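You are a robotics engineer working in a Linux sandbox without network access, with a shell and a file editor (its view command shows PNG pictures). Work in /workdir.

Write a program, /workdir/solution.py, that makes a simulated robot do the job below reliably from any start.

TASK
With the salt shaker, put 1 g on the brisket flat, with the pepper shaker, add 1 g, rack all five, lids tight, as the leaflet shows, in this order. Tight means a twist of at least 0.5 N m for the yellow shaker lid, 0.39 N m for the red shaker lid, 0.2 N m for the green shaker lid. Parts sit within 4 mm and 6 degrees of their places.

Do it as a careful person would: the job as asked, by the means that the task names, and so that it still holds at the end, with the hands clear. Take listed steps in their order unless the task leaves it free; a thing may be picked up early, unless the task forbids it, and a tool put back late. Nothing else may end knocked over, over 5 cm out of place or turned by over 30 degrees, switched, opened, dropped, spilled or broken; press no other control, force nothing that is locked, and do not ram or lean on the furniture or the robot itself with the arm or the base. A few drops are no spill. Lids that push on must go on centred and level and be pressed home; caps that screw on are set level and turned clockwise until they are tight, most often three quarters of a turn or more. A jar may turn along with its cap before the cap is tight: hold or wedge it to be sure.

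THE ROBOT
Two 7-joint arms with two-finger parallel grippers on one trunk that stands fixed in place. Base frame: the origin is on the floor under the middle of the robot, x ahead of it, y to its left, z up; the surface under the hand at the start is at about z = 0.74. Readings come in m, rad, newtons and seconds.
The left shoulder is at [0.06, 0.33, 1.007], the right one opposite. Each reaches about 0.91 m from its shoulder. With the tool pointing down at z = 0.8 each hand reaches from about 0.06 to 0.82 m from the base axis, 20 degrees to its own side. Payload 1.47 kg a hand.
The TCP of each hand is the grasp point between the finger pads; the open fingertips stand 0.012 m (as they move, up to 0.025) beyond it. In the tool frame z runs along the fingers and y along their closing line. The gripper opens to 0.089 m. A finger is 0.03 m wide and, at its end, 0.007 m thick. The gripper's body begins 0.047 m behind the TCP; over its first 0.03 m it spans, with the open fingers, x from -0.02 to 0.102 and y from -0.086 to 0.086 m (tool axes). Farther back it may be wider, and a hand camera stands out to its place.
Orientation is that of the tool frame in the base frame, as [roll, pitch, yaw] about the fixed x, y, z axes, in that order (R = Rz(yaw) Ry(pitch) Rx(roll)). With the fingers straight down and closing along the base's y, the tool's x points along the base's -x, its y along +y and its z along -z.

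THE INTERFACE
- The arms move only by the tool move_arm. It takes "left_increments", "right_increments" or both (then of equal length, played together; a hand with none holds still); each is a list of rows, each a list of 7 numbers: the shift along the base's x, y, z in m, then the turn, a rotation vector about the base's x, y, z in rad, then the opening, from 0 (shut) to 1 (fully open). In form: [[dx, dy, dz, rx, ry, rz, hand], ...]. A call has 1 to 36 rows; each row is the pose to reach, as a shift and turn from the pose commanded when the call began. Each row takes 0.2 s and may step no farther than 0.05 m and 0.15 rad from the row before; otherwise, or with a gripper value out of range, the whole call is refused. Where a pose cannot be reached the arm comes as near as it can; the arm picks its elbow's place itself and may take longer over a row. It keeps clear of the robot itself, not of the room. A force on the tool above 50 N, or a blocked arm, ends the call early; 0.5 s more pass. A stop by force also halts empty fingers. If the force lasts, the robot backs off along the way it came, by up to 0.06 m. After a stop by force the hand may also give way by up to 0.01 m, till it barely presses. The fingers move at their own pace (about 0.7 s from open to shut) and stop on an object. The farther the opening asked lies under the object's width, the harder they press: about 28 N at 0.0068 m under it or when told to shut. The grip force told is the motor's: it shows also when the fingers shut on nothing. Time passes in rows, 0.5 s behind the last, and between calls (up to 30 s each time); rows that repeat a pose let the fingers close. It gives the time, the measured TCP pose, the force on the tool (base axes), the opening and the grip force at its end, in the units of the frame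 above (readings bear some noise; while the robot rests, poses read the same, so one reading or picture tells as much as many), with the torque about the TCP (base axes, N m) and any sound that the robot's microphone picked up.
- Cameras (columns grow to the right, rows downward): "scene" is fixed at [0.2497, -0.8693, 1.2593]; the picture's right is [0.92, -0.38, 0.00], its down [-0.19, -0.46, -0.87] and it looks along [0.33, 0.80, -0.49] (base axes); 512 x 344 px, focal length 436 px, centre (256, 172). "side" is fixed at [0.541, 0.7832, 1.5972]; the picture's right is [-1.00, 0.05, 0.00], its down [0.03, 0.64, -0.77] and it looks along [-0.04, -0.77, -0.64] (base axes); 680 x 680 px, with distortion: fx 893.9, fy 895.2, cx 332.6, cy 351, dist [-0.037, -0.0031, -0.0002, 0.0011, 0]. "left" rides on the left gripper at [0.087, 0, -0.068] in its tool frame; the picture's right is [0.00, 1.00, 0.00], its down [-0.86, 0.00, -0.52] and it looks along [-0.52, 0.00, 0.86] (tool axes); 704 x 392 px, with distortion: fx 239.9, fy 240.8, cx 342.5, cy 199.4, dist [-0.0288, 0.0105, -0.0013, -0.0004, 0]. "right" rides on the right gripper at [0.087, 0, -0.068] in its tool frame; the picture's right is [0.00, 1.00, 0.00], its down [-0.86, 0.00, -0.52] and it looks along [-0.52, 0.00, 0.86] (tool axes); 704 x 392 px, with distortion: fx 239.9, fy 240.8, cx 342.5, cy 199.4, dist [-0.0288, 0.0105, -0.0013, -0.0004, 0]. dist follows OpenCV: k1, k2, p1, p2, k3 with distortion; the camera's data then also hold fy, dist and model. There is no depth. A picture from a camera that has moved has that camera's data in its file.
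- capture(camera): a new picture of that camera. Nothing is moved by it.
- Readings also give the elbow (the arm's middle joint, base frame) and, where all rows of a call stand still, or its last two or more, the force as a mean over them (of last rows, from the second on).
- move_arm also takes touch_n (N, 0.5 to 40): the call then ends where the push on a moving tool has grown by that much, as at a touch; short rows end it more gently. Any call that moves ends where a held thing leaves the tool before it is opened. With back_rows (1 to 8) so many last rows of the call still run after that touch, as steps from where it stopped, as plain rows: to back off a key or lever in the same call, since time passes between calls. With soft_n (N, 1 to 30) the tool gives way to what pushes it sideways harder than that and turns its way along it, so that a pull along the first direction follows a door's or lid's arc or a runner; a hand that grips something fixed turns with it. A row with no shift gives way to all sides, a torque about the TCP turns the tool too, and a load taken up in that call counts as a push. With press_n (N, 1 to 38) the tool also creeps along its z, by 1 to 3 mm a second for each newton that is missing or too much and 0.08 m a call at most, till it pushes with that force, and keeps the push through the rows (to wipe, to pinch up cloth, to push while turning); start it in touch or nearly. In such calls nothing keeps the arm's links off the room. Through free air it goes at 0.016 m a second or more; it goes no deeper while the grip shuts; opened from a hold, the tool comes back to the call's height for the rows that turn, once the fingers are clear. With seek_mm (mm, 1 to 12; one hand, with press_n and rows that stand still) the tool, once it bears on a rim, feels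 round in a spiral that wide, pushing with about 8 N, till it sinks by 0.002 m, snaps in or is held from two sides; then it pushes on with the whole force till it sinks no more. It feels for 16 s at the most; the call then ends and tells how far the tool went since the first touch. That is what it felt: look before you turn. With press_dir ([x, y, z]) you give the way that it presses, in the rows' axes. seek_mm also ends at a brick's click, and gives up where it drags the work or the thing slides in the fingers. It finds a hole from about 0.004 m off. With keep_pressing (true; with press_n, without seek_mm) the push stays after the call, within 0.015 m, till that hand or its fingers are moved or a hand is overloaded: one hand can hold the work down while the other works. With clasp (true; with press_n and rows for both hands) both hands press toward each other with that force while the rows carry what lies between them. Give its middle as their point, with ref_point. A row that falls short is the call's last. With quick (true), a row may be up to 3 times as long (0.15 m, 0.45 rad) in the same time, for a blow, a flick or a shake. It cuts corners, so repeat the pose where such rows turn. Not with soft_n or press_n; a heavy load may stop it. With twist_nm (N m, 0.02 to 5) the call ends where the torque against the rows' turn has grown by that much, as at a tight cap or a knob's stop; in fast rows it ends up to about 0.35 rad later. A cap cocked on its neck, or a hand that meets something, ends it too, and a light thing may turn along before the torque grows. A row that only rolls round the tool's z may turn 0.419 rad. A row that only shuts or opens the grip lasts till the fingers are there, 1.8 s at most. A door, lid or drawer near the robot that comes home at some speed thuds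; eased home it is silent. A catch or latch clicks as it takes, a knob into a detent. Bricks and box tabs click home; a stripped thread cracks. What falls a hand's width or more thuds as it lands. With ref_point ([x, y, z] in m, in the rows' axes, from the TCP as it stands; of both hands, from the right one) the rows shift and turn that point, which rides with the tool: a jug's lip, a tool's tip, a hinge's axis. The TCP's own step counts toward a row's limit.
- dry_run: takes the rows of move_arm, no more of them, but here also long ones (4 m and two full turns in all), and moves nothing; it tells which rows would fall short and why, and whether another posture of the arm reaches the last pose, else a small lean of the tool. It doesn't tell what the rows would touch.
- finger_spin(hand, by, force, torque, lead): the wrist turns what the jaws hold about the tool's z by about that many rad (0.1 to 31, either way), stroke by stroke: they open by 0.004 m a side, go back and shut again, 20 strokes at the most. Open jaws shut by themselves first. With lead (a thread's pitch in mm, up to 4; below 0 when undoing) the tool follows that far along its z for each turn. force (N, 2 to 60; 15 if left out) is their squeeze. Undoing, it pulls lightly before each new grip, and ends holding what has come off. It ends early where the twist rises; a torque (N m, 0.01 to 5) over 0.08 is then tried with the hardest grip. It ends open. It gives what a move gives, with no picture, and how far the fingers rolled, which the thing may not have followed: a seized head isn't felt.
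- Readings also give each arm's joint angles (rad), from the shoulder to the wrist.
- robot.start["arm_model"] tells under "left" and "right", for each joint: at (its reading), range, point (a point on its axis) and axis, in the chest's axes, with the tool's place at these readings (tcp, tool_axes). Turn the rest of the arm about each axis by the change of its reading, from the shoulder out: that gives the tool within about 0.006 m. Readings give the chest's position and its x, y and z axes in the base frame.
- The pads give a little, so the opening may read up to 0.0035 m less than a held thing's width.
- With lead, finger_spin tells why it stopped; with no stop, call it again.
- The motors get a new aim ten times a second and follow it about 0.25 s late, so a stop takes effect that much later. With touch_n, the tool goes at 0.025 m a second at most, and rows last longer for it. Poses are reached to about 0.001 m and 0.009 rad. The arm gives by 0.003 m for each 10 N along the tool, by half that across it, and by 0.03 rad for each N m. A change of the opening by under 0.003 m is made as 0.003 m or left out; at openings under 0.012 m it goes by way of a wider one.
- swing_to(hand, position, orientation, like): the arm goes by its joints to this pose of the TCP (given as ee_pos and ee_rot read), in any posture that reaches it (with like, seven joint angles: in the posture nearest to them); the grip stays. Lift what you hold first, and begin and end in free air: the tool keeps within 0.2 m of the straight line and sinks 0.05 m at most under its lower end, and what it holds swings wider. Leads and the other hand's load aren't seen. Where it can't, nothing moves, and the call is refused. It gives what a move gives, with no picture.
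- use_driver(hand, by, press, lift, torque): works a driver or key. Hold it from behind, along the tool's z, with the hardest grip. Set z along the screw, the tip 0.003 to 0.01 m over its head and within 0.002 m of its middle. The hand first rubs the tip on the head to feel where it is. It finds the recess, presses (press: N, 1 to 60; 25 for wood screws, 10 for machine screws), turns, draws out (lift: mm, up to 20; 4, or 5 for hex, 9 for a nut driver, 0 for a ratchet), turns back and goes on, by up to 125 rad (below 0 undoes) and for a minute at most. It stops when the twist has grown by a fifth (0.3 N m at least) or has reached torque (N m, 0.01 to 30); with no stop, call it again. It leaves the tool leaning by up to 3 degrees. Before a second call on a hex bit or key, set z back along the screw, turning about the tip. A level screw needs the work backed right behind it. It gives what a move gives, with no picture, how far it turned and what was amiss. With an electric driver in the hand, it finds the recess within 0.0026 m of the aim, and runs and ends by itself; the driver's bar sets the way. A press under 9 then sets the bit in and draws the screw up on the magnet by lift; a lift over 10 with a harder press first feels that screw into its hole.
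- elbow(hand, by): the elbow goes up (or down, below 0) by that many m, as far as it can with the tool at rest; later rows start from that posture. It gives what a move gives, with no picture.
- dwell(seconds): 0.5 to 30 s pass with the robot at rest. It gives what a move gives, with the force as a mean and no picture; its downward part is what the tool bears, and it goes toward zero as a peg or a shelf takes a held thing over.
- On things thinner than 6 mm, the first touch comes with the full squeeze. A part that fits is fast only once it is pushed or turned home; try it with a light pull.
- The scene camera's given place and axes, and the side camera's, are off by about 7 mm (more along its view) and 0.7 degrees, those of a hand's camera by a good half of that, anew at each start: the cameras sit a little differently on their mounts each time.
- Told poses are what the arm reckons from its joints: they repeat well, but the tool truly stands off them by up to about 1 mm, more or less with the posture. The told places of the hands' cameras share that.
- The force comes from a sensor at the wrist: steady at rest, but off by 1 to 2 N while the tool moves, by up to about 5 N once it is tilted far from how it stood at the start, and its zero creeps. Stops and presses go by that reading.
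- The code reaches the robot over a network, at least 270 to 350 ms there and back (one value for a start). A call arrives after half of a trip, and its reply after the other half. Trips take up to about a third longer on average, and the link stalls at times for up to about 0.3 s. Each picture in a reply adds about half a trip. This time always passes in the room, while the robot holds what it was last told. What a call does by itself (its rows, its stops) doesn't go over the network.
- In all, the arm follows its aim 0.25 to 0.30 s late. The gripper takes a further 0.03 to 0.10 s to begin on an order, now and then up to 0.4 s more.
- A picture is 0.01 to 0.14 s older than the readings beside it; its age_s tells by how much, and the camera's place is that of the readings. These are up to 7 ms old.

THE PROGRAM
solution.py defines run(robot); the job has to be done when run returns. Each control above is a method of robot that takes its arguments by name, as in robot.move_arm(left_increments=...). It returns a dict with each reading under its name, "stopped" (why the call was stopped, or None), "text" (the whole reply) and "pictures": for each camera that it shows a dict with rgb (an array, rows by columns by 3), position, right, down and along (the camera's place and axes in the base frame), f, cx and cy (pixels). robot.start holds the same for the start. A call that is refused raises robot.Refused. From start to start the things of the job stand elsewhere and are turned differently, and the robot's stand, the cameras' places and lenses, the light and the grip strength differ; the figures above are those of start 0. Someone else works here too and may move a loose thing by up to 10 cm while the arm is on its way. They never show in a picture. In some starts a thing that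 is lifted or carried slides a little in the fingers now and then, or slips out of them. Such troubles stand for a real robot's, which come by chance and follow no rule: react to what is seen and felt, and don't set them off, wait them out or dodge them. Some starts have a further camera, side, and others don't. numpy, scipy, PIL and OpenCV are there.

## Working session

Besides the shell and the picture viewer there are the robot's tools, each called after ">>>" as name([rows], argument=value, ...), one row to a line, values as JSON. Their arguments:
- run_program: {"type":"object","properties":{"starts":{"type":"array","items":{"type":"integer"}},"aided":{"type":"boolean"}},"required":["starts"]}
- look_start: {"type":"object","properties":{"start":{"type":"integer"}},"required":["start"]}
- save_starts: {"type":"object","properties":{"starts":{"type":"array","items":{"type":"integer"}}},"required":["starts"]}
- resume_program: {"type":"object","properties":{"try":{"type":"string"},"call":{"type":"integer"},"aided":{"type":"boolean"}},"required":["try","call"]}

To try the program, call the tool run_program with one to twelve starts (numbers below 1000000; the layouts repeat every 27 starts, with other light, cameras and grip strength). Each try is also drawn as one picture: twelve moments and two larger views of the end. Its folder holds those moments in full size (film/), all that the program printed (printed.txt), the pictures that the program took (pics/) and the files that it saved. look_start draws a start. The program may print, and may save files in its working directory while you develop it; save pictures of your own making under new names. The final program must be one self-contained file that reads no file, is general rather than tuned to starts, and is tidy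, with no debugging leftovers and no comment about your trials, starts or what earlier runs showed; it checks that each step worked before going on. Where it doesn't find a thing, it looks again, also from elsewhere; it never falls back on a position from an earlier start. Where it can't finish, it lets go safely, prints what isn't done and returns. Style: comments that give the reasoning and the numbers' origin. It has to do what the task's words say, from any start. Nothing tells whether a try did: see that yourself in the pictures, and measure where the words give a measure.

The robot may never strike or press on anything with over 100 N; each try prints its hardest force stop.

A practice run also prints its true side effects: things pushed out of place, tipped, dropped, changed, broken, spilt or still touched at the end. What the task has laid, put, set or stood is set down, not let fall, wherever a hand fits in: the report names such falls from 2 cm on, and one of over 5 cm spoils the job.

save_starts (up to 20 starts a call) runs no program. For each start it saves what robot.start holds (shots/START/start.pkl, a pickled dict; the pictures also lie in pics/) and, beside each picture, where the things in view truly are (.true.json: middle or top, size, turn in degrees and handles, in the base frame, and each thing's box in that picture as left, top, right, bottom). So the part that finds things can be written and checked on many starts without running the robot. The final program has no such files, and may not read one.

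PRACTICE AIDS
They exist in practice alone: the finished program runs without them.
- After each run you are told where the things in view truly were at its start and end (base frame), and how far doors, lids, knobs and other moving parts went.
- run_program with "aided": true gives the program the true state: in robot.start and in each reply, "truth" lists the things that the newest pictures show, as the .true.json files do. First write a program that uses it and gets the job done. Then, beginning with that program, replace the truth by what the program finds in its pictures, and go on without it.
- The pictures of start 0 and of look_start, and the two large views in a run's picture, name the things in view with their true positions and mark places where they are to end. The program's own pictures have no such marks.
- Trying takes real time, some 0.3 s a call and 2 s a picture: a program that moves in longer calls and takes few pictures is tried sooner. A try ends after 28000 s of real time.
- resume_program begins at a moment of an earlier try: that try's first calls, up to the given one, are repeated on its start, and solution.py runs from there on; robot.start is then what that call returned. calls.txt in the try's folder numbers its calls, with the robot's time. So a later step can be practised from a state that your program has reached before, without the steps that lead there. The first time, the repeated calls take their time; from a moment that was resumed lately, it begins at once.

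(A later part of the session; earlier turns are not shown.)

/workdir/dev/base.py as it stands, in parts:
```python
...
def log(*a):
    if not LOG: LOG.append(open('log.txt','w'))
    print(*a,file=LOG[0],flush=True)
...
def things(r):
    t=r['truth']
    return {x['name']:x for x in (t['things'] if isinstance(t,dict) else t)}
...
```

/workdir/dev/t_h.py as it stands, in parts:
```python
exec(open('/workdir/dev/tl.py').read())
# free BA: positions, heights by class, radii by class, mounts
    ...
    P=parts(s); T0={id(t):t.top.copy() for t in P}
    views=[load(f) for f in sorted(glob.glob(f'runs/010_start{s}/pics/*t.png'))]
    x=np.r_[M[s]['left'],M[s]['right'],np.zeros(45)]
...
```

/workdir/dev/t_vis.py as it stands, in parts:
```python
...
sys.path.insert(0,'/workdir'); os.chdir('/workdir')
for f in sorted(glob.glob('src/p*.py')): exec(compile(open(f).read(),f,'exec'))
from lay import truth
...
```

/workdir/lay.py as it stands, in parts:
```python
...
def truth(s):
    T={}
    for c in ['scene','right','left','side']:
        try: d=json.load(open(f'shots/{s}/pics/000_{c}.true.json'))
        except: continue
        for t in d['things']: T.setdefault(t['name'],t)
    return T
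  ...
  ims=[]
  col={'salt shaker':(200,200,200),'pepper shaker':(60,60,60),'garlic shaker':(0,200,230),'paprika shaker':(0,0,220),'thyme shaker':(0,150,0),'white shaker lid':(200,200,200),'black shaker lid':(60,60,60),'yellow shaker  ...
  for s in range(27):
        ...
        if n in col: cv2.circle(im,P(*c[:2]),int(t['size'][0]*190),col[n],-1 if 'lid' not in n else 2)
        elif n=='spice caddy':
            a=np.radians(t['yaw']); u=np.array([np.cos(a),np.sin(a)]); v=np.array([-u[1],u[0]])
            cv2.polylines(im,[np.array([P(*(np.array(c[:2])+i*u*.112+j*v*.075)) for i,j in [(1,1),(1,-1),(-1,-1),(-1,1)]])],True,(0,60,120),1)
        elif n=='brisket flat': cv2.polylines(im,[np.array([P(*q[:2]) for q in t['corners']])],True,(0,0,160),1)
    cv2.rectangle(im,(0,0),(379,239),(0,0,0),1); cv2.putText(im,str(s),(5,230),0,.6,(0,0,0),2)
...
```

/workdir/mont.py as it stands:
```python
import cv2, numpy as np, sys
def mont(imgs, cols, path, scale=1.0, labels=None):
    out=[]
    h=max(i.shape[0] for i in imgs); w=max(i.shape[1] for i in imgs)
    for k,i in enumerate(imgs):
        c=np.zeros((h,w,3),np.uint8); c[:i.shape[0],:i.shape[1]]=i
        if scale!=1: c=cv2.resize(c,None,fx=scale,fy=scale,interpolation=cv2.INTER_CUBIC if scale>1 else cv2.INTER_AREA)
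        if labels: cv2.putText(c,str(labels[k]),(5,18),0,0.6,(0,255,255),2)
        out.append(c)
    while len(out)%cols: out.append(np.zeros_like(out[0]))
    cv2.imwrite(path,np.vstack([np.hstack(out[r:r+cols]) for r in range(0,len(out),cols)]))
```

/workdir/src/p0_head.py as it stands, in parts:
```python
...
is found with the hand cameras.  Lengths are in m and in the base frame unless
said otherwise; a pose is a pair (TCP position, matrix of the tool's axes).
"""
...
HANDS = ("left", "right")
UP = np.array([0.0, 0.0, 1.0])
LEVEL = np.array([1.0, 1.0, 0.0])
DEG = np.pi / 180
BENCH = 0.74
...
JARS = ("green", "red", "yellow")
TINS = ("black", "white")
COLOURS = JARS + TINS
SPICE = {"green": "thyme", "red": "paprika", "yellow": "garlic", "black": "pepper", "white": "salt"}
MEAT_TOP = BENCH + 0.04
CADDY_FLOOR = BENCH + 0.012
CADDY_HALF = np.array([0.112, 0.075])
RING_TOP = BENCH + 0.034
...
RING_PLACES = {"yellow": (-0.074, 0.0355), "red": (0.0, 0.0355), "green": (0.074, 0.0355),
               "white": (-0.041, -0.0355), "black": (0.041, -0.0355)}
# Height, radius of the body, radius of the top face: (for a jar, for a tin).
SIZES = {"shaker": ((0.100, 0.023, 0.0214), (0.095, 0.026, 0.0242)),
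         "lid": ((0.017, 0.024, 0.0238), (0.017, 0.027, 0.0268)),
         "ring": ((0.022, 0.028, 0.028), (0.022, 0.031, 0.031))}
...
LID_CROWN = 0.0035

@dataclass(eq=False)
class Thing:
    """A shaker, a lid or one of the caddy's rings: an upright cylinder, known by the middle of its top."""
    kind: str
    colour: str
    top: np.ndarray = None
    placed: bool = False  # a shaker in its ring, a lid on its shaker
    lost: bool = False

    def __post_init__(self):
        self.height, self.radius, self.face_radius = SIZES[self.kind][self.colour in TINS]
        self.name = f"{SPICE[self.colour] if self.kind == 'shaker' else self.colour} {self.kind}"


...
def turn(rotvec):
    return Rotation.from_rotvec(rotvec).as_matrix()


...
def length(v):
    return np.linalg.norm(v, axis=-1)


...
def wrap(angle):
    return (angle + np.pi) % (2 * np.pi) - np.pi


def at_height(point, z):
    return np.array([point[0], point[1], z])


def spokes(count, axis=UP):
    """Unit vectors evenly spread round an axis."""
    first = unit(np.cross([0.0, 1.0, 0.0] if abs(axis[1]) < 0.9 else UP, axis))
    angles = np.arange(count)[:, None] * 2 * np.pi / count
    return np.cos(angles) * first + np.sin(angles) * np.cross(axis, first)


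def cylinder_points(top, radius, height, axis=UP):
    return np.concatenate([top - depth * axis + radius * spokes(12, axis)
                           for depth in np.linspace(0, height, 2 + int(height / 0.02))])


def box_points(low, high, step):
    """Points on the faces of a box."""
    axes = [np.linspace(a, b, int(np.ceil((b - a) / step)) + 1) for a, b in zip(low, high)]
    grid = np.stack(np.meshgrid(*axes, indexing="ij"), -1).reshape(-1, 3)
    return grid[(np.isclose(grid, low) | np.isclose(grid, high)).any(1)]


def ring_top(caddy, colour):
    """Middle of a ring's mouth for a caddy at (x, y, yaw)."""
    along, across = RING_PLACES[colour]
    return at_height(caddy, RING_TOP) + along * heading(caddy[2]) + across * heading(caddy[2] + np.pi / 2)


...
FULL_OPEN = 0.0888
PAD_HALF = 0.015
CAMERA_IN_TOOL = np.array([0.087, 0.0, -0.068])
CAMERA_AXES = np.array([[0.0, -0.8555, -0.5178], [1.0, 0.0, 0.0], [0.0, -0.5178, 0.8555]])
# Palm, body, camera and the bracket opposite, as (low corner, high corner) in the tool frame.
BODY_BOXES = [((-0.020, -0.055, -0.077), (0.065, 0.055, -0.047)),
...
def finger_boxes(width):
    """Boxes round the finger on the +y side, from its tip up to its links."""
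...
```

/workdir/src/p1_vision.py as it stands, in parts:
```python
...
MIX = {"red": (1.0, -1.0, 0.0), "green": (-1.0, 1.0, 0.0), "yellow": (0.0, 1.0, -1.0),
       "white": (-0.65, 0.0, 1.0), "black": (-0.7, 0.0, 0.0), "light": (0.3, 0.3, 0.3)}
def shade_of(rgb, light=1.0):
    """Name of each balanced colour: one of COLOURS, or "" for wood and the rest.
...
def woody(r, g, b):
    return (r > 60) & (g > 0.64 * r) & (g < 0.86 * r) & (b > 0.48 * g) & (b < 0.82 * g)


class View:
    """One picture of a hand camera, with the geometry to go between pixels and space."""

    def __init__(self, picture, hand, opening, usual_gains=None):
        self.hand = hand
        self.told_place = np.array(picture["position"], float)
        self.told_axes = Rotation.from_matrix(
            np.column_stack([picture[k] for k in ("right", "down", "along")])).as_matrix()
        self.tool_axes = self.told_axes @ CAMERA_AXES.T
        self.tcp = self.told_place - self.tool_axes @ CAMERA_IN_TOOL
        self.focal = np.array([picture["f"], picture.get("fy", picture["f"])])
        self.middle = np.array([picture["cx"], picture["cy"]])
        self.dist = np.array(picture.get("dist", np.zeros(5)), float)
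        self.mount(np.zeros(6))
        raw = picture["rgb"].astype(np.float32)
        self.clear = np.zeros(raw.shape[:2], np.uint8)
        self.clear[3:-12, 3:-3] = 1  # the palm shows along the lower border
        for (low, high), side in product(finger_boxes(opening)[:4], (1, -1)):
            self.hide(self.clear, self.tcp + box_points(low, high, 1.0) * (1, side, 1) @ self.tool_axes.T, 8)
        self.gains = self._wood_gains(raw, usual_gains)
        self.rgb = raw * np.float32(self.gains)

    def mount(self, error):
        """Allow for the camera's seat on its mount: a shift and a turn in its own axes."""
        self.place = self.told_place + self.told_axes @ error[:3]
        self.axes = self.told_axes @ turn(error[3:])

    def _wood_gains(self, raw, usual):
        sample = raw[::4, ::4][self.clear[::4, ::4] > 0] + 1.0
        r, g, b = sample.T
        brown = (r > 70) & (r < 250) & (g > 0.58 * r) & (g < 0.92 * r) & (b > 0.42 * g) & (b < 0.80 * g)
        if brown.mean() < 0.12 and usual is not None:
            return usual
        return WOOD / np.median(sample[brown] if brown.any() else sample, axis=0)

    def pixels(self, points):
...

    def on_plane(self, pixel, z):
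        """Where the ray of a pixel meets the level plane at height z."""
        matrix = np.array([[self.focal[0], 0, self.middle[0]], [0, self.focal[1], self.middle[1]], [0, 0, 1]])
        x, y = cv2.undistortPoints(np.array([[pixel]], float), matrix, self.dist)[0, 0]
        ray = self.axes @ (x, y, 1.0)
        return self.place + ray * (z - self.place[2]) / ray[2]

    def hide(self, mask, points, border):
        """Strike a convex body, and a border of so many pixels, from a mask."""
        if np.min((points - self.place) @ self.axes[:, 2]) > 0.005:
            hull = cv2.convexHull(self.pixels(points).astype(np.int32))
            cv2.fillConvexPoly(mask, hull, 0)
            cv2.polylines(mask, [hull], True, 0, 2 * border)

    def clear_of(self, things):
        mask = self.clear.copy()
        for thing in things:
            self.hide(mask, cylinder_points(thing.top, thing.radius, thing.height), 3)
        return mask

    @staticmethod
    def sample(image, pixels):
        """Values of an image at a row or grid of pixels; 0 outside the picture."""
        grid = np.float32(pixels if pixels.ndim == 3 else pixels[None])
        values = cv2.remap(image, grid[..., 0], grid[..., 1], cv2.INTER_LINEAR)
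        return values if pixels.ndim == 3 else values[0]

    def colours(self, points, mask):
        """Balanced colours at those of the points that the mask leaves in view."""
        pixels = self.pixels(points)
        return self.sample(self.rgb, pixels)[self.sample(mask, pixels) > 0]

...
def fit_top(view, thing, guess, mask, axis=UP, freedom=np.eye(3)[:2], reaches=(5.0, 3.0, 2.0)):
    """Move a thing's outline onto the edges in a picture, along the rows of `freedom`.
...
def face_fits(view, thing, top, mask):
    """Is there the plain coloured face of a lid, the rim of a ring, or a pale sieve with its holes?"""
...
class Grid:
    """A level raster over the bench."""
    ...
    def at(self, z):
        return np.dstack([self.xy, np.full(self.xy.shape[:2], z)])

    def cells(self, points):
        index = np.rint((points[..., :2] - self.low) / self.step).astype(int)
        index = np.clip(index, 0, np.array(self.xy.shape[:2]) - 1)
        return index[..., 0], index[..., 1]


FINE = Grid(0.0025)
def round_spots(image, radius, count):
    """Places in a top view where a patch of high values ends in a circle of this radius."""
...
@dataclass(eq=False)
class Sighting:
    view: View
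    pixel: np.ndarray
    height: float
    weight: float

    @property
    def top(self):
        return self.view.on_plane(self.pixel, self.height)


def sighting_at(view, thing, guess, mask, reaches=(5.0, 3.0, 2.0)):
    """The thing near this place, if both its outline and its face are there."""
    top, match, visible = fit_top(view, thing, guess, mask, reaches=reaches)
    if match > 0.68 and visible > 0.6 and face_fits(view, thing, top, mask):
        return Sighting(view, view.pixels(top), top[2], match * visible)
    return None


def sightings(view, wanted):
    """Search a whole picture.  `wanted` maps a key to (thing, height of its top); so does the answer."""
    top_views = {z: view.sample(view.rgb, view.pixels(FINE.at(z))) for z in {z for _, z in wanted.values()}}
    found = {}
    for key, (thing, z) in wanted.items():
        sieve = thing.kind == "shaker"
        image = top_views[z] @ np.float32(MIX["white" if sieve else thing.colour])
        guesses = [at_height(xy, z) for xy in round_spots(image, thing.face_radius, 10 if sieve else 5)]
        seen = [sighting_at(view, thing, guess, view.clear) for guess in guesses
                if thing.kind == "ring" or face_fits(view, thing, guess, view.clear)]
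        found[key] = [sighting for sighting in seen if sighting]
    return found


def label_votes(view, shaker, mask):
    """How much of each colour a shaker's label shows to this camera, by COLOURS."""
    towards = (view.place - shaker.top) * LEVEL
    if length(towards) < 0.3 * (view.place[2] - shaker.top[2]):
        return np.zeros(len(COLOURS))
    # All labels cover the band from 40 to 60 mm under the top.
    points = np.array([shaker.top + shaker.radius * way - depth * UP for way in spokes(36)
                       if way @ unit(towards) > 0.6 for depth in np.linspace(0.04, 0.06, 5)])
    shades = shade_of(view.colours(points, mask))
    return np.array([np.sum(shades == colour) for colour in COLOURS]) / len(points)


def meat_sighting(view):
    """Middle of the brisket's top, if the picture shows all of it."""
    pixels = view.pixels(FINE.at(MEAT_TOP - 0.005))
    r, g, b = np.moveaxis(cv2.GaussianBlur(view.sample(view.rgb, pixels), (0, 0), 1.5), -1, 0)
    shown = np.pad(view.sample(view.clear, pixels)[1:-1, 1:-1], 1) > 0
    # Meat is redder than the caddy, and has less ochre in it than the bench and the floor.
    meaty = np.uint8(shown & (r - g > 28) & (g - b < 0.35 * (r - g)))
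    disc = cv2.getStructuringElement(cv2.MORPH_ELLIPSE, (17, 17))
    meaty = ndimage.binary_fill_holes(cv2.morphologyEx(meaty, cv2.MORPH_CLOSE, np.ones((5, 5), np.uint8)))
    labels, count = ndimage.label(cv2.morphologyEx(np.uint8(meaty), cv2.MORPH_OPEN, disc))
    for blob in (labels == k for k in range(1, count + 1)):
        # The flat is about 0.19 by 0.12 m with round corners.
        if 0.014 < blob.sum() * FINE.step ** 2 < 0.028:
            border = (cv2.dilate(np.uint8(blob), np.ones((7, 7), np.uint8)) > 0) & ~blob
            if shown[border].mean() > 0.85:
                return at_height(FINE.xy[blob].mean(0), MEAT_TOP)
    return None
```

```bash
cd /workdir; python3 - <<'EOF'
s=open('src/p1_vision.py').read()
a=s.index('    def __init__(self, picture'); b=s.index('    def mount(')
s=s[:a]+'''    def __init__(self, picture, hand, pose, width, mount, usual_gains):
        self.hand = hand
        self.told_place = np.array(picture["position"], float)
        self.told_axes = Rotation.from_matrix(
            np.column_stack([picture[k] for k in ("right", "down", "along")])).as_matrix()
        self.focal = np.array([picture["f"], picture.get("fy", picture["f"])])
        self.middle = np.array([picture["cx"], picture["cy"]])
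        self.dist = np.array(picture.get("dist", np.zeros(5)), float)
        self.mount(mount)
        raw = picture["rgb"].astype(np.float32)
        self.clear = np.zeros(raw.shape[:2], np.uint8)
        self.clear[3:-12, 3:-3] = 1  # the palm shows along the lower border
        for (low, high), side in product(finger_boxes(width)[:4], (1, -1)):
            self.hide(self.clear, posed(box_points(low, high, 1.0) * (1, side, 1), pose), 6)
        self.gains = self._wood_gains(raw, usual_gains)
        self.rgb = raw * np.float32(self.gains)

'''+s[b:]
a=s.index('    def on_plane'); b=s.index('    def hide(')
s=s[:a]+s[b:]
a=s.index('    def clear_of'); b=s.index('    @staticmethod')
s=s[:a]+'''    def clear_above(self, z, things):
        """Mask of what is hidden neither by the fingers nor by the things' parts above height z."""
        mask = self.clear.copy()
        for thing in things:
            if thing.top[2] > z + 0.005:
                self.hide(mask, cylinder_points(thing.top, thing.radius, min(thing.height, thing.top[2] - z)), 3)
        return mask

'''+s[b:]
a=s.index('@dataclass(eq=False)\nclass Sighting'); b=s.index('def label_votes')
s=s[:a]+'''class Sighting:
    """The middle of a thing's top as a ray of the camera, which can be traced anew for a better mount."""

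    def __init__(self, view, top, quality):
        self.hand, self.told_place, self.told_axes = view.hand, view.told_place, view.told_axes
        self.top, self.quality = top, quality
        self.ray = (top - view.place) @ view.axes
        # Half a pixel on the level plane, and the steadiness of the told camera place.
        self.doubt = 0.0001 + 0.5 * (self.ray @ self.ray) / (view.focal[0] * (view.place[2] - top[2]))


def traced(seen, mounts):
    """Where the rays of these sightings meet the heights of their things."""
    error = np.array([mounts[s.hand] for s in seen])
    axes = np.array([s.told_axes for s in seen])
    place = np.array([s.told_place for s in seen]) + np.einsum("nij,nj->ni", axes, error[:, :3])
    ray = np.einsum("nij,njk,nk->ni", axes, turn(error[:, 3:]), np.array([s.ray for s in seen]))
    return place + ray * ((np.array([s.top[2] for s in seen]) - place[:, 2]) / ray[:, 2])[:, None]


def sighting_at(view, thing, guess, mask):
    """The thing within about 4 mm of this place, if both its outline and its face are there."""
    reach = np.clip(0.004 * view.focal[0] / length(guess - view.place), 5.0, 10.0)
    top, match, visible = fit_top(view, thing, guess, mask, reaches=(reach, 3.0, 2.0))
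    if match > 0.68 and visible > 0.6 and face_fits(view, thing, top, mask):
        return Sighting(view, top, match * visible)
    return None


def search(view, thing, z):
    """Sightings of whatever looks like this thing, with its top at height z, in a whole picture."""
    sieve = thing.kind == "shaker"
    image = view.top_view(z) @ np.float32(MIX["white" if sieve else thing.colour])
    guesses = [at_height(xy, z) for xy in round_spots(image, thing.face_radius, 10 if sieve else 5)]
    seen = [sighting_at(view, thing, guess, view.clear) for guess in guesses
            if thing.kind == "ring" or face_fits(view, thing, guess, view.clear)]
    return [sighting for sighting in seen if sighting]


'''+s[b:]
s=s.replace('''    def colours(self, points, mask):''','''    def top_view(self, z):
        """The picture laid onto the level plane at height z."""
        if z not in self.top_views:
            self.top_views[z] = self.sample(self.rgb, self.pixels(FINE.at(z)))
        return self.top_views[z]

    def colours(self, points, mask):''')
s=s.replace('''        self.axes = self.told_axes @ turn(error[3:])
''','''        self.axes = self.told_axes @ turn(error[3:])
        self.top_views = {}
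''')
s=s.replace("shades = shade_of(view.colours(points, mask))","shades = shade_of(view.colours(points, mask), 0.6)  # walls get less light than the bench")
s=s.replace("def meat_sighting(view):","def meat_sighting(view, mask):").replace("view.sample(view.clear, pixels)[1:-1, 1:-1]","view.sample(mask, pixels)[1:-1, 1:-1]")
s=s.rstrip('\n')+'\n\n\n'
open('src/p1_vision.py','w').write(s)

s=open('src/p0_head.py').read()
s=s.replace('''    lost: bool = False
''','''    held: bool = False
''')
s=s.replace('''def spokes(''','''def posed(points, pose):
    """Points of the tool frame in the base frame."""
    return pose[0] + points @ pose[1].T


def spokes(''')
a=s.index('CAMERA_IN_TOOL'); b=s.index('# Palm, body')
s=s[:a]+s[b:]
s=s.replace('''        self.name = f"{SPICE[self.colour] if self.kind == 'shaker' else self.colour} {self.kind}"
''','''        self.name = f"{SPICE[self.colour] if self.kind == 'shaker' else self.colour} {self.kind}"
''')
s=s.rstrip('\n')+'\n\n\n'
open('src/p0_head.py','w').write(s)
EOF
cat > src/p2_scene.py <<'EOF'
# ---------------------------------------------------------------- what stands where

COARSE = Grid(0.005)
LEVEL_STEP = 0.01
LEVELS = BENCH + LEVEL_STEP * np.arange(36)
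# The task gives the hand cameras' seats as off by some 4 mm and 0.4 degrees.
MOUNT_SPREAD = np.tile([0.004] * 3 + [0.4 * DEG] * 3, 2)


def score_of(track):
    return sum(sighting.quality for sighting in track)


def middle_of(track):
    return np.average([s.top for s in track], axis=0, weights=[s.doubt ** -2 for s in track])


def tracks_in(seen):
    """Group sightings that agree within 18 mm (uncalibrated cameras), best first.

    False ones, such as the leaflet's drawings, fall elsewhere from each viewpoint and stay alone.
    """
    tracks = []
    while seen:
        tops = np.array([s.top for s in seen])
        close = length(tops[:, None] - tops) < 0.018
        members = close[np.argmax(close @ [s.quality for s in seen])]
        tracks.append(list({tuple(s.told_place): s for s, member in zip(seen, members) if member}.values()))
        seen = [s for s, member in zip(seen, members) if not member]
    return sorted((track for track in tracks if len(track) > 1), key=score_of, reverse=True)


def caddy_fit(slots):
    """The caddy's (x, y, yaw) from things seen at its slots, leaving out those over 6 mm off; or None."""
    for count in range(len(slots), 1, -1):
        for chosen in combinations(slots, count):
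            # A racked shaker has 2 mm of play, so a bare ring counts for more.
            weights = np.array([1.0 if thing.kind == "ring" else 0.1 for thing in chosen])
            model = np.array([complex(*RING_PLACES[thing.colour]) for thing in chosen])
            seen = np.array([complex(*thing.top[:2]) for thing in chosen])
            model_middle, seen_middle = (np.average(z, weights=weights) for z in (model, seen))
            yaw = np.angle(np.sum(weights * (seen - seen_middle) * np.conj(model - model_middle)))
            middle = seen_middle - np.exp(1j * yaw) * model_middle
            if np.abs(middle + np.exp(1j * yaw) * model - seen).max() < 0.006:
                return np.array([middle.real, middle.imag, yaw])
    return None


def solid_gap(beside, above):
    """Distance to a solid that stands on the bench, from the distances to its wall and to its top."""
    return np.hypot(np.maximum(beside, 0), np.maximum(above, 0)) + np.minimum(np.maximum(beside, above), 0)


class Scene:
    """What is known of the bench: the parts, the caddy, the brisket and the room that is left."""

    def __init__(self):
        self.things = {(kind, colour): Thing(kind, colour) for kind in SIZES for colour in COLOURS}
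        self.caddy = self.meat = self.room = None
        self.mounts = {hand: np.zeros(6) for hand in HANDS}
        self.tracks, self.open_tracks = [], {}

    def host_of(self, thing):
        return self.things["ring" if thing.kind == "shaker" else "shaker", thing.colour]

    def parts(self):
        return [t for t in self.things.values() if t.kind != "ring" and t.top is not None]

    def exposed(self):
        """The things on the bench and in the caddy whose tops lie open."""
        covered = [self.host_of(thing) for thing in self.things.values() if thing.placed]
        return [thing for thing in self.things.values() if not thing.held and thing not in covered]

    def seat_of(self, thing):
        """Where a part's top is to end."""
        host = self.host_of(thing).top
        return at_height(host, CADDY_FLOOR + thing.height) if thing.kind == "shaker" else host + LID_CROWN * UP

    @staticmethod
    def height_of(thing):
        return RING_TOP if thing.kind == "ring" else thing.top[2] if thing.placed else BENCH + thing.height

    def calibrate(self):
        """Find the cameras' seats for which the sightings of each thing agree best."""
        tracks = [track for track in self.tracks if len(track) > 1]
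        if not tracks:
            return
        seen = [sighting for track in tracks for sighting in track]
        owner = np.repeat(np.arange(len(tracks)), [len(track) for track in tracks])
        weight = np.array([1 / sighting.doubt for sighting in seen])

        def misfit(x):
            xy = traced(seen, dict(zip(HANDS, x.reshape(2, 6))))[:, :2]
            middles = np.array([np.bincount(owner, c * weight ** 2) for c in xy.T]) / np.bincount(owner, weight ** 2)
            return np.r_[((xy - middles.T[owner]) * weight[:, None]).ravel(), x / MOUNT_SPREAD]

        best = least_squares(misfit, np.concatenate([self.mounts[hand] for hand in HANDS]), loss="soft_l1",
                             x_scale=MOUNT_SPREAD, max_nfev=10).x
        self.mounts = dict(zip(HANDS, best.reshape(2, 6)))
        for sighting, top in zip(seen, traced(seen, self.mounts)):
            sighting.top = top

    def take_in(self, views):
        """Find everything afresh in pictures from all round; returns the names of what was not found."""
        exposed = [thing for thing in self.exposed() if thing.name != "black ring"]
        found, sieves = {}, {}
        for thing in exposed:
            look = (thing.colour in TINS, thing.placed)
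            if thing.kind != "shaker" or look not in sieves:
                tracks = tracks_in([s for view in views for s in search(view, thing, self.height_of(thing))])
                if thing.kind == "shaker":
                    sieves[look] = tracks
                elif tracks:
                    found[thing] = tracks[0]
        found.update(self._tell_apart([thing for thing in exposed if thing.kind == "shaker"], sieves, views))
        self.tracks += found.values()
        self.open_tracks = {}
        self.calibrate()
        for view in views:
            view.mount(self.mounts[view.hand])
        for thing, track in found.items():
            thing.top = middle_of(track)
        missing = [thing.name for thing in exposed if thing not in found and thing.kind != "ring"]
        if not self._place_caddy(list(found)):
            missing.append("caddy")
        if not self.find_meat(views) and self.meat is None:
            missing.append("brisket")
        if not missing:
            self._map_room(views)
        return missing

    @staticmethod
    def _tell_apart(shakers, sieves, views):
        """Share the sieves out among the shakers by their size and the colours of the labels below."""
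        bodies = {}
        for track, (tin, placed) in sorted(((track, look) for look in sieves for track in sieves[look]),
                                           key=lambda pair: -score_of(pair[0])):
            body = Thing("shaker", TINS[0] if tin else JARS[0], middle_of(track), placed)
            if all(length((body.top - other.top) * LEVEL) > 0.04 for other in bodies):
                bodies[body] = track
        worth = np.zeros((len(shakers), len(bodies)))
        for column, (body, track) in enumerate(bodies.items()):
            nearer = [[other for other in bodies if len(bodies[other]) > 2
                       and length(other.top - view.place) < length(body.top - view.place)] for view in views]
            votes = sum(label_votes(view, body, view.clear_above(BENCH, others)) for view, others in zip(views, nearer))
            for row, shaker in enumerate(shakers):
                if (shaker.radius, shaker.placed) == (body.radius, body.placed):
                    worth[row, column] = min(score_of(track), 5) / 5 + 2 * votes[COLOURS.index(shaker.colour)] / (
                        votes.sum() + 0.2)
        tracks = list(bodies.values())
        return {shakers[row]: tracks[column] for row, column in zip(*linear_sum_assignment(worth, maximize=True))
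                if worth[row, column] > 0.6}

    def _place_caddy(self, seen):
        """Fit the caddy to what was seen of it; what it holds unseen goes along."""
        caddy = caddy_fit([thing for thing in seen if thing.kind == "ring" or thing.placed])
        if caddy is None:
            return False
        self.caddy = caddy
        for thing in self.things.values():
            slot = ring_top(caddy, thing.colour)
            if thing.kind == "ring" and (thing not in seen or length(thing.top - slot) > 0.006):
                thing.top = slot
            elif thing.placed and thing not in seen and length((thing.top - slot) * LEVEL) > 0.006:
                thing.top = at_height(slot, thing.top[2])
        return True

    def find_meat(self, views):
        """Take the brisket's place from the view that looks most steeply down on all of it."""
        seen = [(view, meat_sighting(view, view.clear_above(MEAT_TOP, self.parts()))) for view in views]
        seen = [(length((meat - view.place) * LEVEL), meat) for view, meat in seen if meat is not None]
        if seen:
            self.meat = min(seen, key=lambda pair: pair[0])[1]
        return bool(seen)

    def watch(self, view):
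        """Bring what one more picture shows up to date; returns the things seen in it."""
        seen = {}
        # Coloured things first: they tell where the caddy has taken the look-alike sieves.
        for sieves in (False, True):
            for thing in self.exposed():
                sighting = self._follow(view, thing) if (thing.kind == "shaker") == sieves else None
                if sighting:
                    if thing not in self.open_tracks or length(sighting.top - thing.top) > 0.003:
                        self.open_tracks[thing] = []
                        self.tracks.append(self.open_tracks[thing])
                    self.open_tracks[thing].append(sighting)
                    seen[thing], thing.top = sighting, sighting.top
            self._place_caddy(list(seen))
        self.calibrate()
        view.mount(self.mounts[view.hand])
        for thing, sighting in seen.items():
            thing.top = traced([sighting], self.mounts)[0]
            if thing.kind == "lid" and thing.placed:
                self.host_of(thing).top = at_height(thing.top, self.host_of(thing).top[2])
        self._place_caddy(list(seen))
        return list(seen)

    def _follow(self, view, thing):
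        """See a thing where it was; if that place is in plain view and empty, look round it."""
        towards = view.place - thing.top
        if length(towards * LEVEL) > 1.7 * towards[2]:
            return None
        mask = view.clear_above(thing.top[2], self.parts())
        visible = np.mean(view.sample(mask, view.pixels(thing.top + thing.radius * spokes(24))))
        sighting = sighting_at(view, thing, thing.top, mask) if visible > 0.55 else None
        if sighting or visible < 0.8 or thing.name == "black ring":
            return sighting
        # A loose thing may be moved by 0.1 m.  Racked sieves look alike, so they only sway.
        reach = 0.02 if thing.kind == "shaker" and thing.placed else 0.13
        others = [t for t in self.parts() if t is not thing and t.kind == thing.kind and not t.held]
        found = [s for s in search(view, thing, thing.top[2]) if length(s.top - thing.top) < reach
                 and all(length((s.top - other.top) * LEVEL) > 0.035 for other in others)]
        return max(found, key=lambda s: s.quality, default=None)

    def beside_caddy(self, points):
        local = (points * LEVEL - at_height(self.caddy, 0)) @ turn(self.caddy[2] * UP)
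        return solid_gap(*np.moveaxis(np.abs(local[..., :2]) - CADDY_HALF, -1, 0))

    def _map_room(self, views):
        """Map all else that stands about: space is free where some camera saw bare bench through it."""
        carved = 19  # levels, up to 0.18 m over the bench; the cameras pass too near the higher ones
        free = np.zeros(COARSE.xy.shape[:2] + (len(LEVELS),), bool)
        for view in views:
            wood = np.uint8(woody(*np.moveaxis(cv2.GaussianBlur(view.rgb, (0, 0), 0.8), -1, 0))) & view.clear
            wood = cv2.erode(wood, cv2.getStructuringElement(cv2.MORPH_ELLIPSE, (7, 7)))
            for k in range(carved):
                free[..., k] |= view.sample(wood, view.pixels(COARSE.at(LEVELS[k]))) > 0
        floor = COARSE.at(BENCH)
        # Between the robot and x = 0.38 there is only the bench's front edge.
        explained = (floor[..., 0] < 0.38) | (self.beside_caddy(floor) < 0.012)
        for thing in self.parts():
            explained |= ~thing.held & (length((floor - thing.top) * LEVEL) < thing.radius + 0.010)
        footprint = ndimage.binary_opening(~free[..., 0] & ~explained, np.ones((4, 4)))
        solid = footprint[..., None] & ~free
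        solid[..., carved:] = ndimage.binary_opening(solid[..., carved - 1], np.ones((8, 8)))[..., None]
        # No bench shows through the air over the pan, which reaches 0.18 m from the brisket's middle.
        solid[length((floor - self.meat) * LEVEL) < 0.2] &= LEVELS <= MEAT_TOP + 0.001
        self.room = ndimage.distance_transform_edt(~solid, sampling=(COARSE.step, COARSE.step, LEVEL_STEP))
        # The erosion has widened every thing by some 4 mm.
        self.room = np.float32(np.where(solid, -0.004, self.room + 0.002))

    def clearance(self, points, ignore=()):
        """Least distance from these points to anything that stands on the bench."""
        level = np.clip(np.rint((points[:, 2] - BENCH) / LEVEL_STEP).astype(int), 0, len(LEVELS) - 1)
        gaps = [self.room[(*COARSE.cells(points), level)].min(),
                solid_gap(self.beside_caddy(points), points[:, 2] - RING_TOP).min()]
        for thing in self.parts():
            if not thing.held and thing not in ignore:
                low = points[points[:, 2] < thing.top[2] + 0.05]
                gaps.append(solid_gap(np.hypot(*(low - thing.top)[:, :2].T) - thing.radius,
                                      low[:, 2] - thing.top[2]).min(initial=0.05))
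        return min(gaps)


EOF
cat > dev/tl.py <<'EOF'
import sys,json,glob,time,os,pickle
sys.path.insert(0,'/workdir'); os.chdir('/workdir')
for f in sorted(glob.glob('src/p*.py')): exec(compile(open(f).read(),f,'exec'))
from lay import truth
from mont import mont
np.set_printoptions(precision=4,suppress=True,linewidth=180)
CAMERA_IN_TOOL = np.array([0.087, 0.0, -0.068])
CAMERA_AXES = np.array([[0.0, -0.8555, -0.5178], [1.0, 0.0, 0.0], [0.0, -0.5178, 0.8555]])
def picture(f):
    d=json.load(open(f[:-4]+'.json')); d['rgb']=cv2.imread(f)[...,::-1].copy(); return d
def load(f,opening=FULL_OPEN,mount=np.zeros(6),gains=None):
    d=picture(f); R=Rotation.from_matrix(np.column_stack([d[k] for k in ("right", "down", "along")])).as_matrix()@CAMERA_AXES.T
    pose=(np.array(d['position'])-R@CAMERA_IN_TOOL,R)
    v=View(d,'left' if 'left' in f else 'right',pose,opening,mount,gains); v.name=f; v.pose=pose; return v
def true_parts(s):
    T=truth(s%27); out={}
    t=T['spice caddy']; cad=np.array([*t['centre'][:2],np.radians(t['yaw'])])
    for c in COLOURS:
        out['lid',c]=np.array(T[c+' shaker lid']['centre'][:2]); out['shaker',c]=np.array(T[SPICE[c]+' shaker']['centre'][:2]); out['ring',c]=ring_top(cad,c)[:2]
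    out['caddy']=cad; out['meat']=np.array(T['brisket flat']['centre'][:2])
    return out
def room_picture(sc):
    solid=sc.room<0; h=np.where(solid.any(-1),(solid*np.arange(1,len(LEVELS)+1)).max(-1),0)
    im=cv2.applyColorMap(np.uint8(np.clip(h*10,0,255)),cv2.COLORMAP_JET); im[h==0]=230
    im=cv2.resize(im,None,fx=3,fy=3,interpolation=cv2.INTER_NEAREST)
    for t in sc.things.values():
        i,j=COARSE.cells(t.top); cv2.circle(im,(int(j*3+1),int(i*3+1)),int(t.radius/0.005*3),{'red':(0,0,255),'green':(0,160,0),'yellow':(0,200,255),'black':(0,0,0),'white':(150,150,150)}[t.colour],-1 if t.kind=='shaker' else 2 if t.kind=='lid' else 1)
    i,j=COARSE.cells(sc.meat); cv2.circle(im,(int(j*3),int(i*3)),6,(255,0,255),-1)
    return im[::-1,::-1].copy()
def report(sc,s):
    TP=true_parts(s)
    e=np.array([(t.top[:2]-TP[k])*1e3 for k,t in sc.things.items()])
    print(s,'mean err',e.mean(0).round(1),'worst',length(e).max().round(1),'meat',((sc.meat[:2]-TP['meat'])*1e3).round(),'yaw',(wrap(sc.caddy[2]-TP['caddy'][2])/DEG).round(1),'n',[len(t) for t in sc.tracks])
EOF
cat > dev/t_sc.py <<'EOF'
exec(open('/workdir/dev/tl.py').read())
ims=[]
for s in (0,2,5,14):
    views=[load(f) for f in sorted(glob.glob(f'runs/010_start{s}/pics/*t.png'))]
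    sc=Scene(); t0=time.time(); m=sc.take_in(views); print(m,round(time.time()-t0,1)); report(sc,s); ims.append(room_picture(sc))
mont(ims,2,'v/a.png')
EOF
python3 dev/t_sc.py
```

```text
src/p2_scene.py:233: DeprecationWarning: Bitwise inversion '~' on bool is deprecated and will be removed in Python 3.16. This returns the bitwise inversion of the underlying int object and is usually not what you expect from negating a bool. Use the 'not' operator for boolean negation or ~int(x) if you really want the bitwise inversion of the underlying int.
  explained |= ~thing.held & (length((floor - thing.top) * LEVEL) < thing.radius + 0.010)
Traceback (most recent call last):
  File "/workdir/dev/t_sc.py", line 5, in <module>
    sc=Scene(); t0=time.time(); m=sc.take_in(views); print(m,round(time.time()-t0,1)); report(sc,s); ims.append(room_picture(sc))
                                  ~~~~~~~~~~^^^^^^^
  File "src/p2_scene.py", line 129, in take_in
    self._map_room(views)
    ~~~~~~~~~~~~~~^^^^^^^
  File "src/p2_scene.py", line 233, in _map_room
    explained |= ~thing.held & (length((floor - thing.top) * LEVEL) < thing.radius + 0.010)
numpy._core._exceptions._UFuncOutputCastingError: Cannot cast ufunc 'bitwise_or' output from dtype('int64') to dtype('bool') with casting rule 'same_kind'
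```

View /workdir/v/a.png

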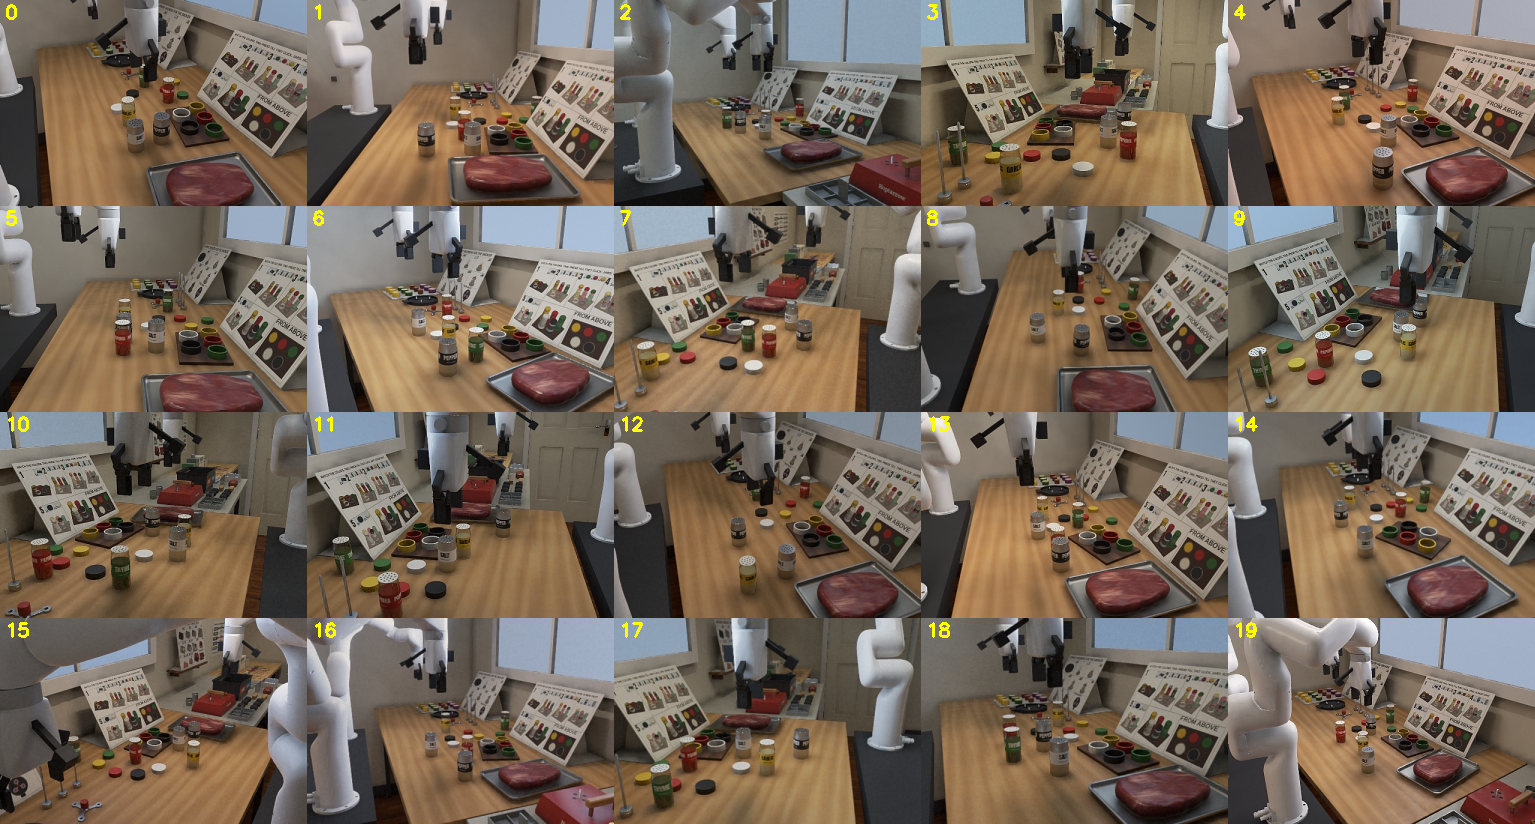

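```bash
cd /workdir; python3 - <<'EOF'
s=open('src/p2_scene.py').read()
s=s.replace("explained |= ~thing.held & (length((floor - thing.top) * LEVEL) < thing.radius + 0.010)","explained |= length((floor - thing.top) * LEVEL) < thing.radius + 0.010")
open('src/p2_scene.py','w').write(s)
EOF
python3 dev/t_sc.py
```

```text
[] 25.4
0 mean err [0.9 1.3] worst 2.6 meat [-7.  7.] yaw 0.6 n [8, 8, 10, 8, 7, 4, 8, 9, 6, 7, 10, 7, 6, 4]
[] 27.4
2 mean err [-0.3 -0.1] worst 1.7 meat [3. 0.] yaw 0.7 n [11, 10, 9, 9, 9, 7, 9, 8, 4, 6, 6, 11, 6, 8]
[] 25.0
5 mean err [ 0.4 -0.4] worst 1.8 meat [ 2. -1.] yaw 0.6 n [9, 8, 10, 10, 10, 4, 9, 11, 4, 6, 9, 9, 9, 10]
[] 25.3
14 mean err [1.2 1.1] worst 3.5 meat [5. 1.] yaw 0.7 n [10, 9, 7, 8, 10, 7, 11, 10, 7, 4, 7, 6, 6, 6]
```

View /workdir/v/a.png

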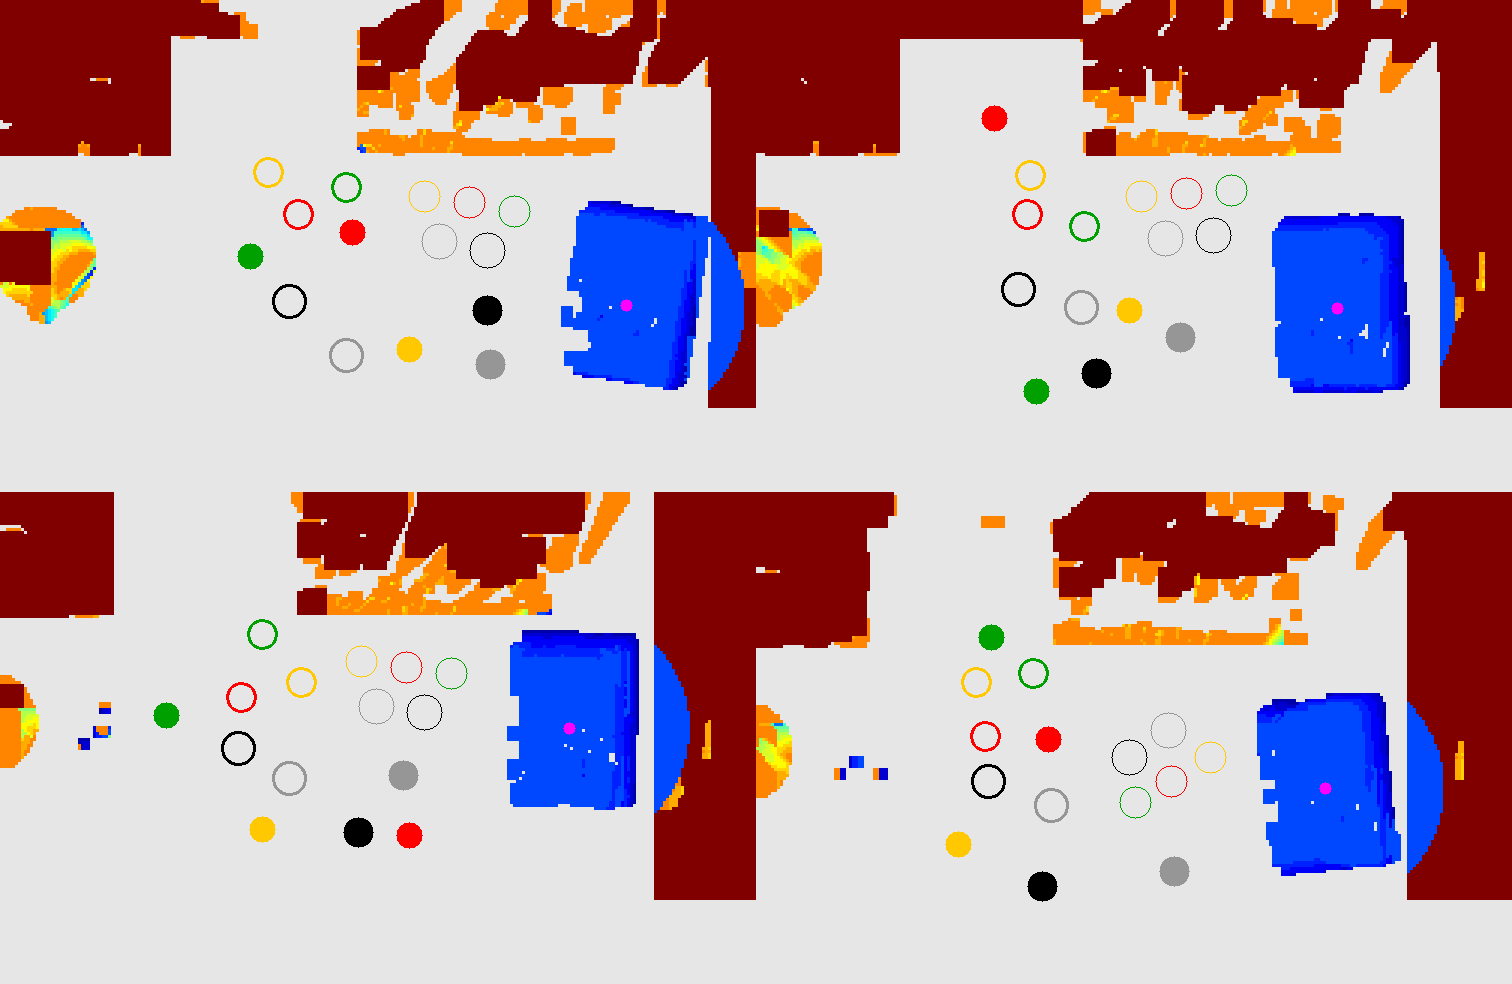

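```bash
cd /workdir; sed -i 's/^RING_PLACES = .*/RING_PLACES = {"yellow": (-0.074, 0.036), "red": (0.0, 0.036), "green": (0.074, 0.036),/; s/^               "white": (-0.041, -0.0355), "black": (0.041, -0.0355)}/               "white": (-0.040, -0.036), "black": (0.040, -0.036)}/' src/p0_head.py
cat > dev/t_w.py <<'EOF'
exec(open('/workdir/dev/tl.py').read())
def bare(view):
    rgb=cv2.GaussianBlur(view.rgb,(0,0),0.8); r,g,b=np.moveaxis(rgb,-1,0)
    ok=woody(r,g,b)
    logs=np.log(rgb+20); k=np.ones((3,3),np.uint8)
    rough=(cv2.dilate(logs,k)-cv2.erode(logs,k)).max(-1)
    return ok,rough
ims=[]
for f in ['runs/010_start0/pics/006_left.png','runs/010_start0/pics/020_right.png','runs/010_start2/pics/004_left.png','runs/010_start5/pics/011_left.png','runs/010_start14/pics/006_left.png','runs/010_start14/pics/020_right.png']:
    v=load(f); ok,rough=bare(v); im=np.clip(v.rgb,0,255).astype(np.uint8)[...,::-1].copy()
    m=cv2.erode(np.uint8(ok&(rough<0.085))&v.clear,cv2.getStructuringElement(cv2.MORPH_ELLIPSE,(5,5)))>0
    print(np.percentile(rough[ok],[50,80,90]))
    im[m]=im[m]*0.5+np.array([128,60,0]); ims.append(im)
mont(ims,2,'v/a.png')
EOF
python3 dev/t_w.py
```

```text
[0.0359 0.0741 0.178 ]
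[0.0347 0.0689 0.167 ]
[0.0329 0.0593 0.1366]
[0.0239 0.0491 0.1001]
[0.0417 0.0847 0.204 ]
[0.0312 0.0703 0.1888]
```

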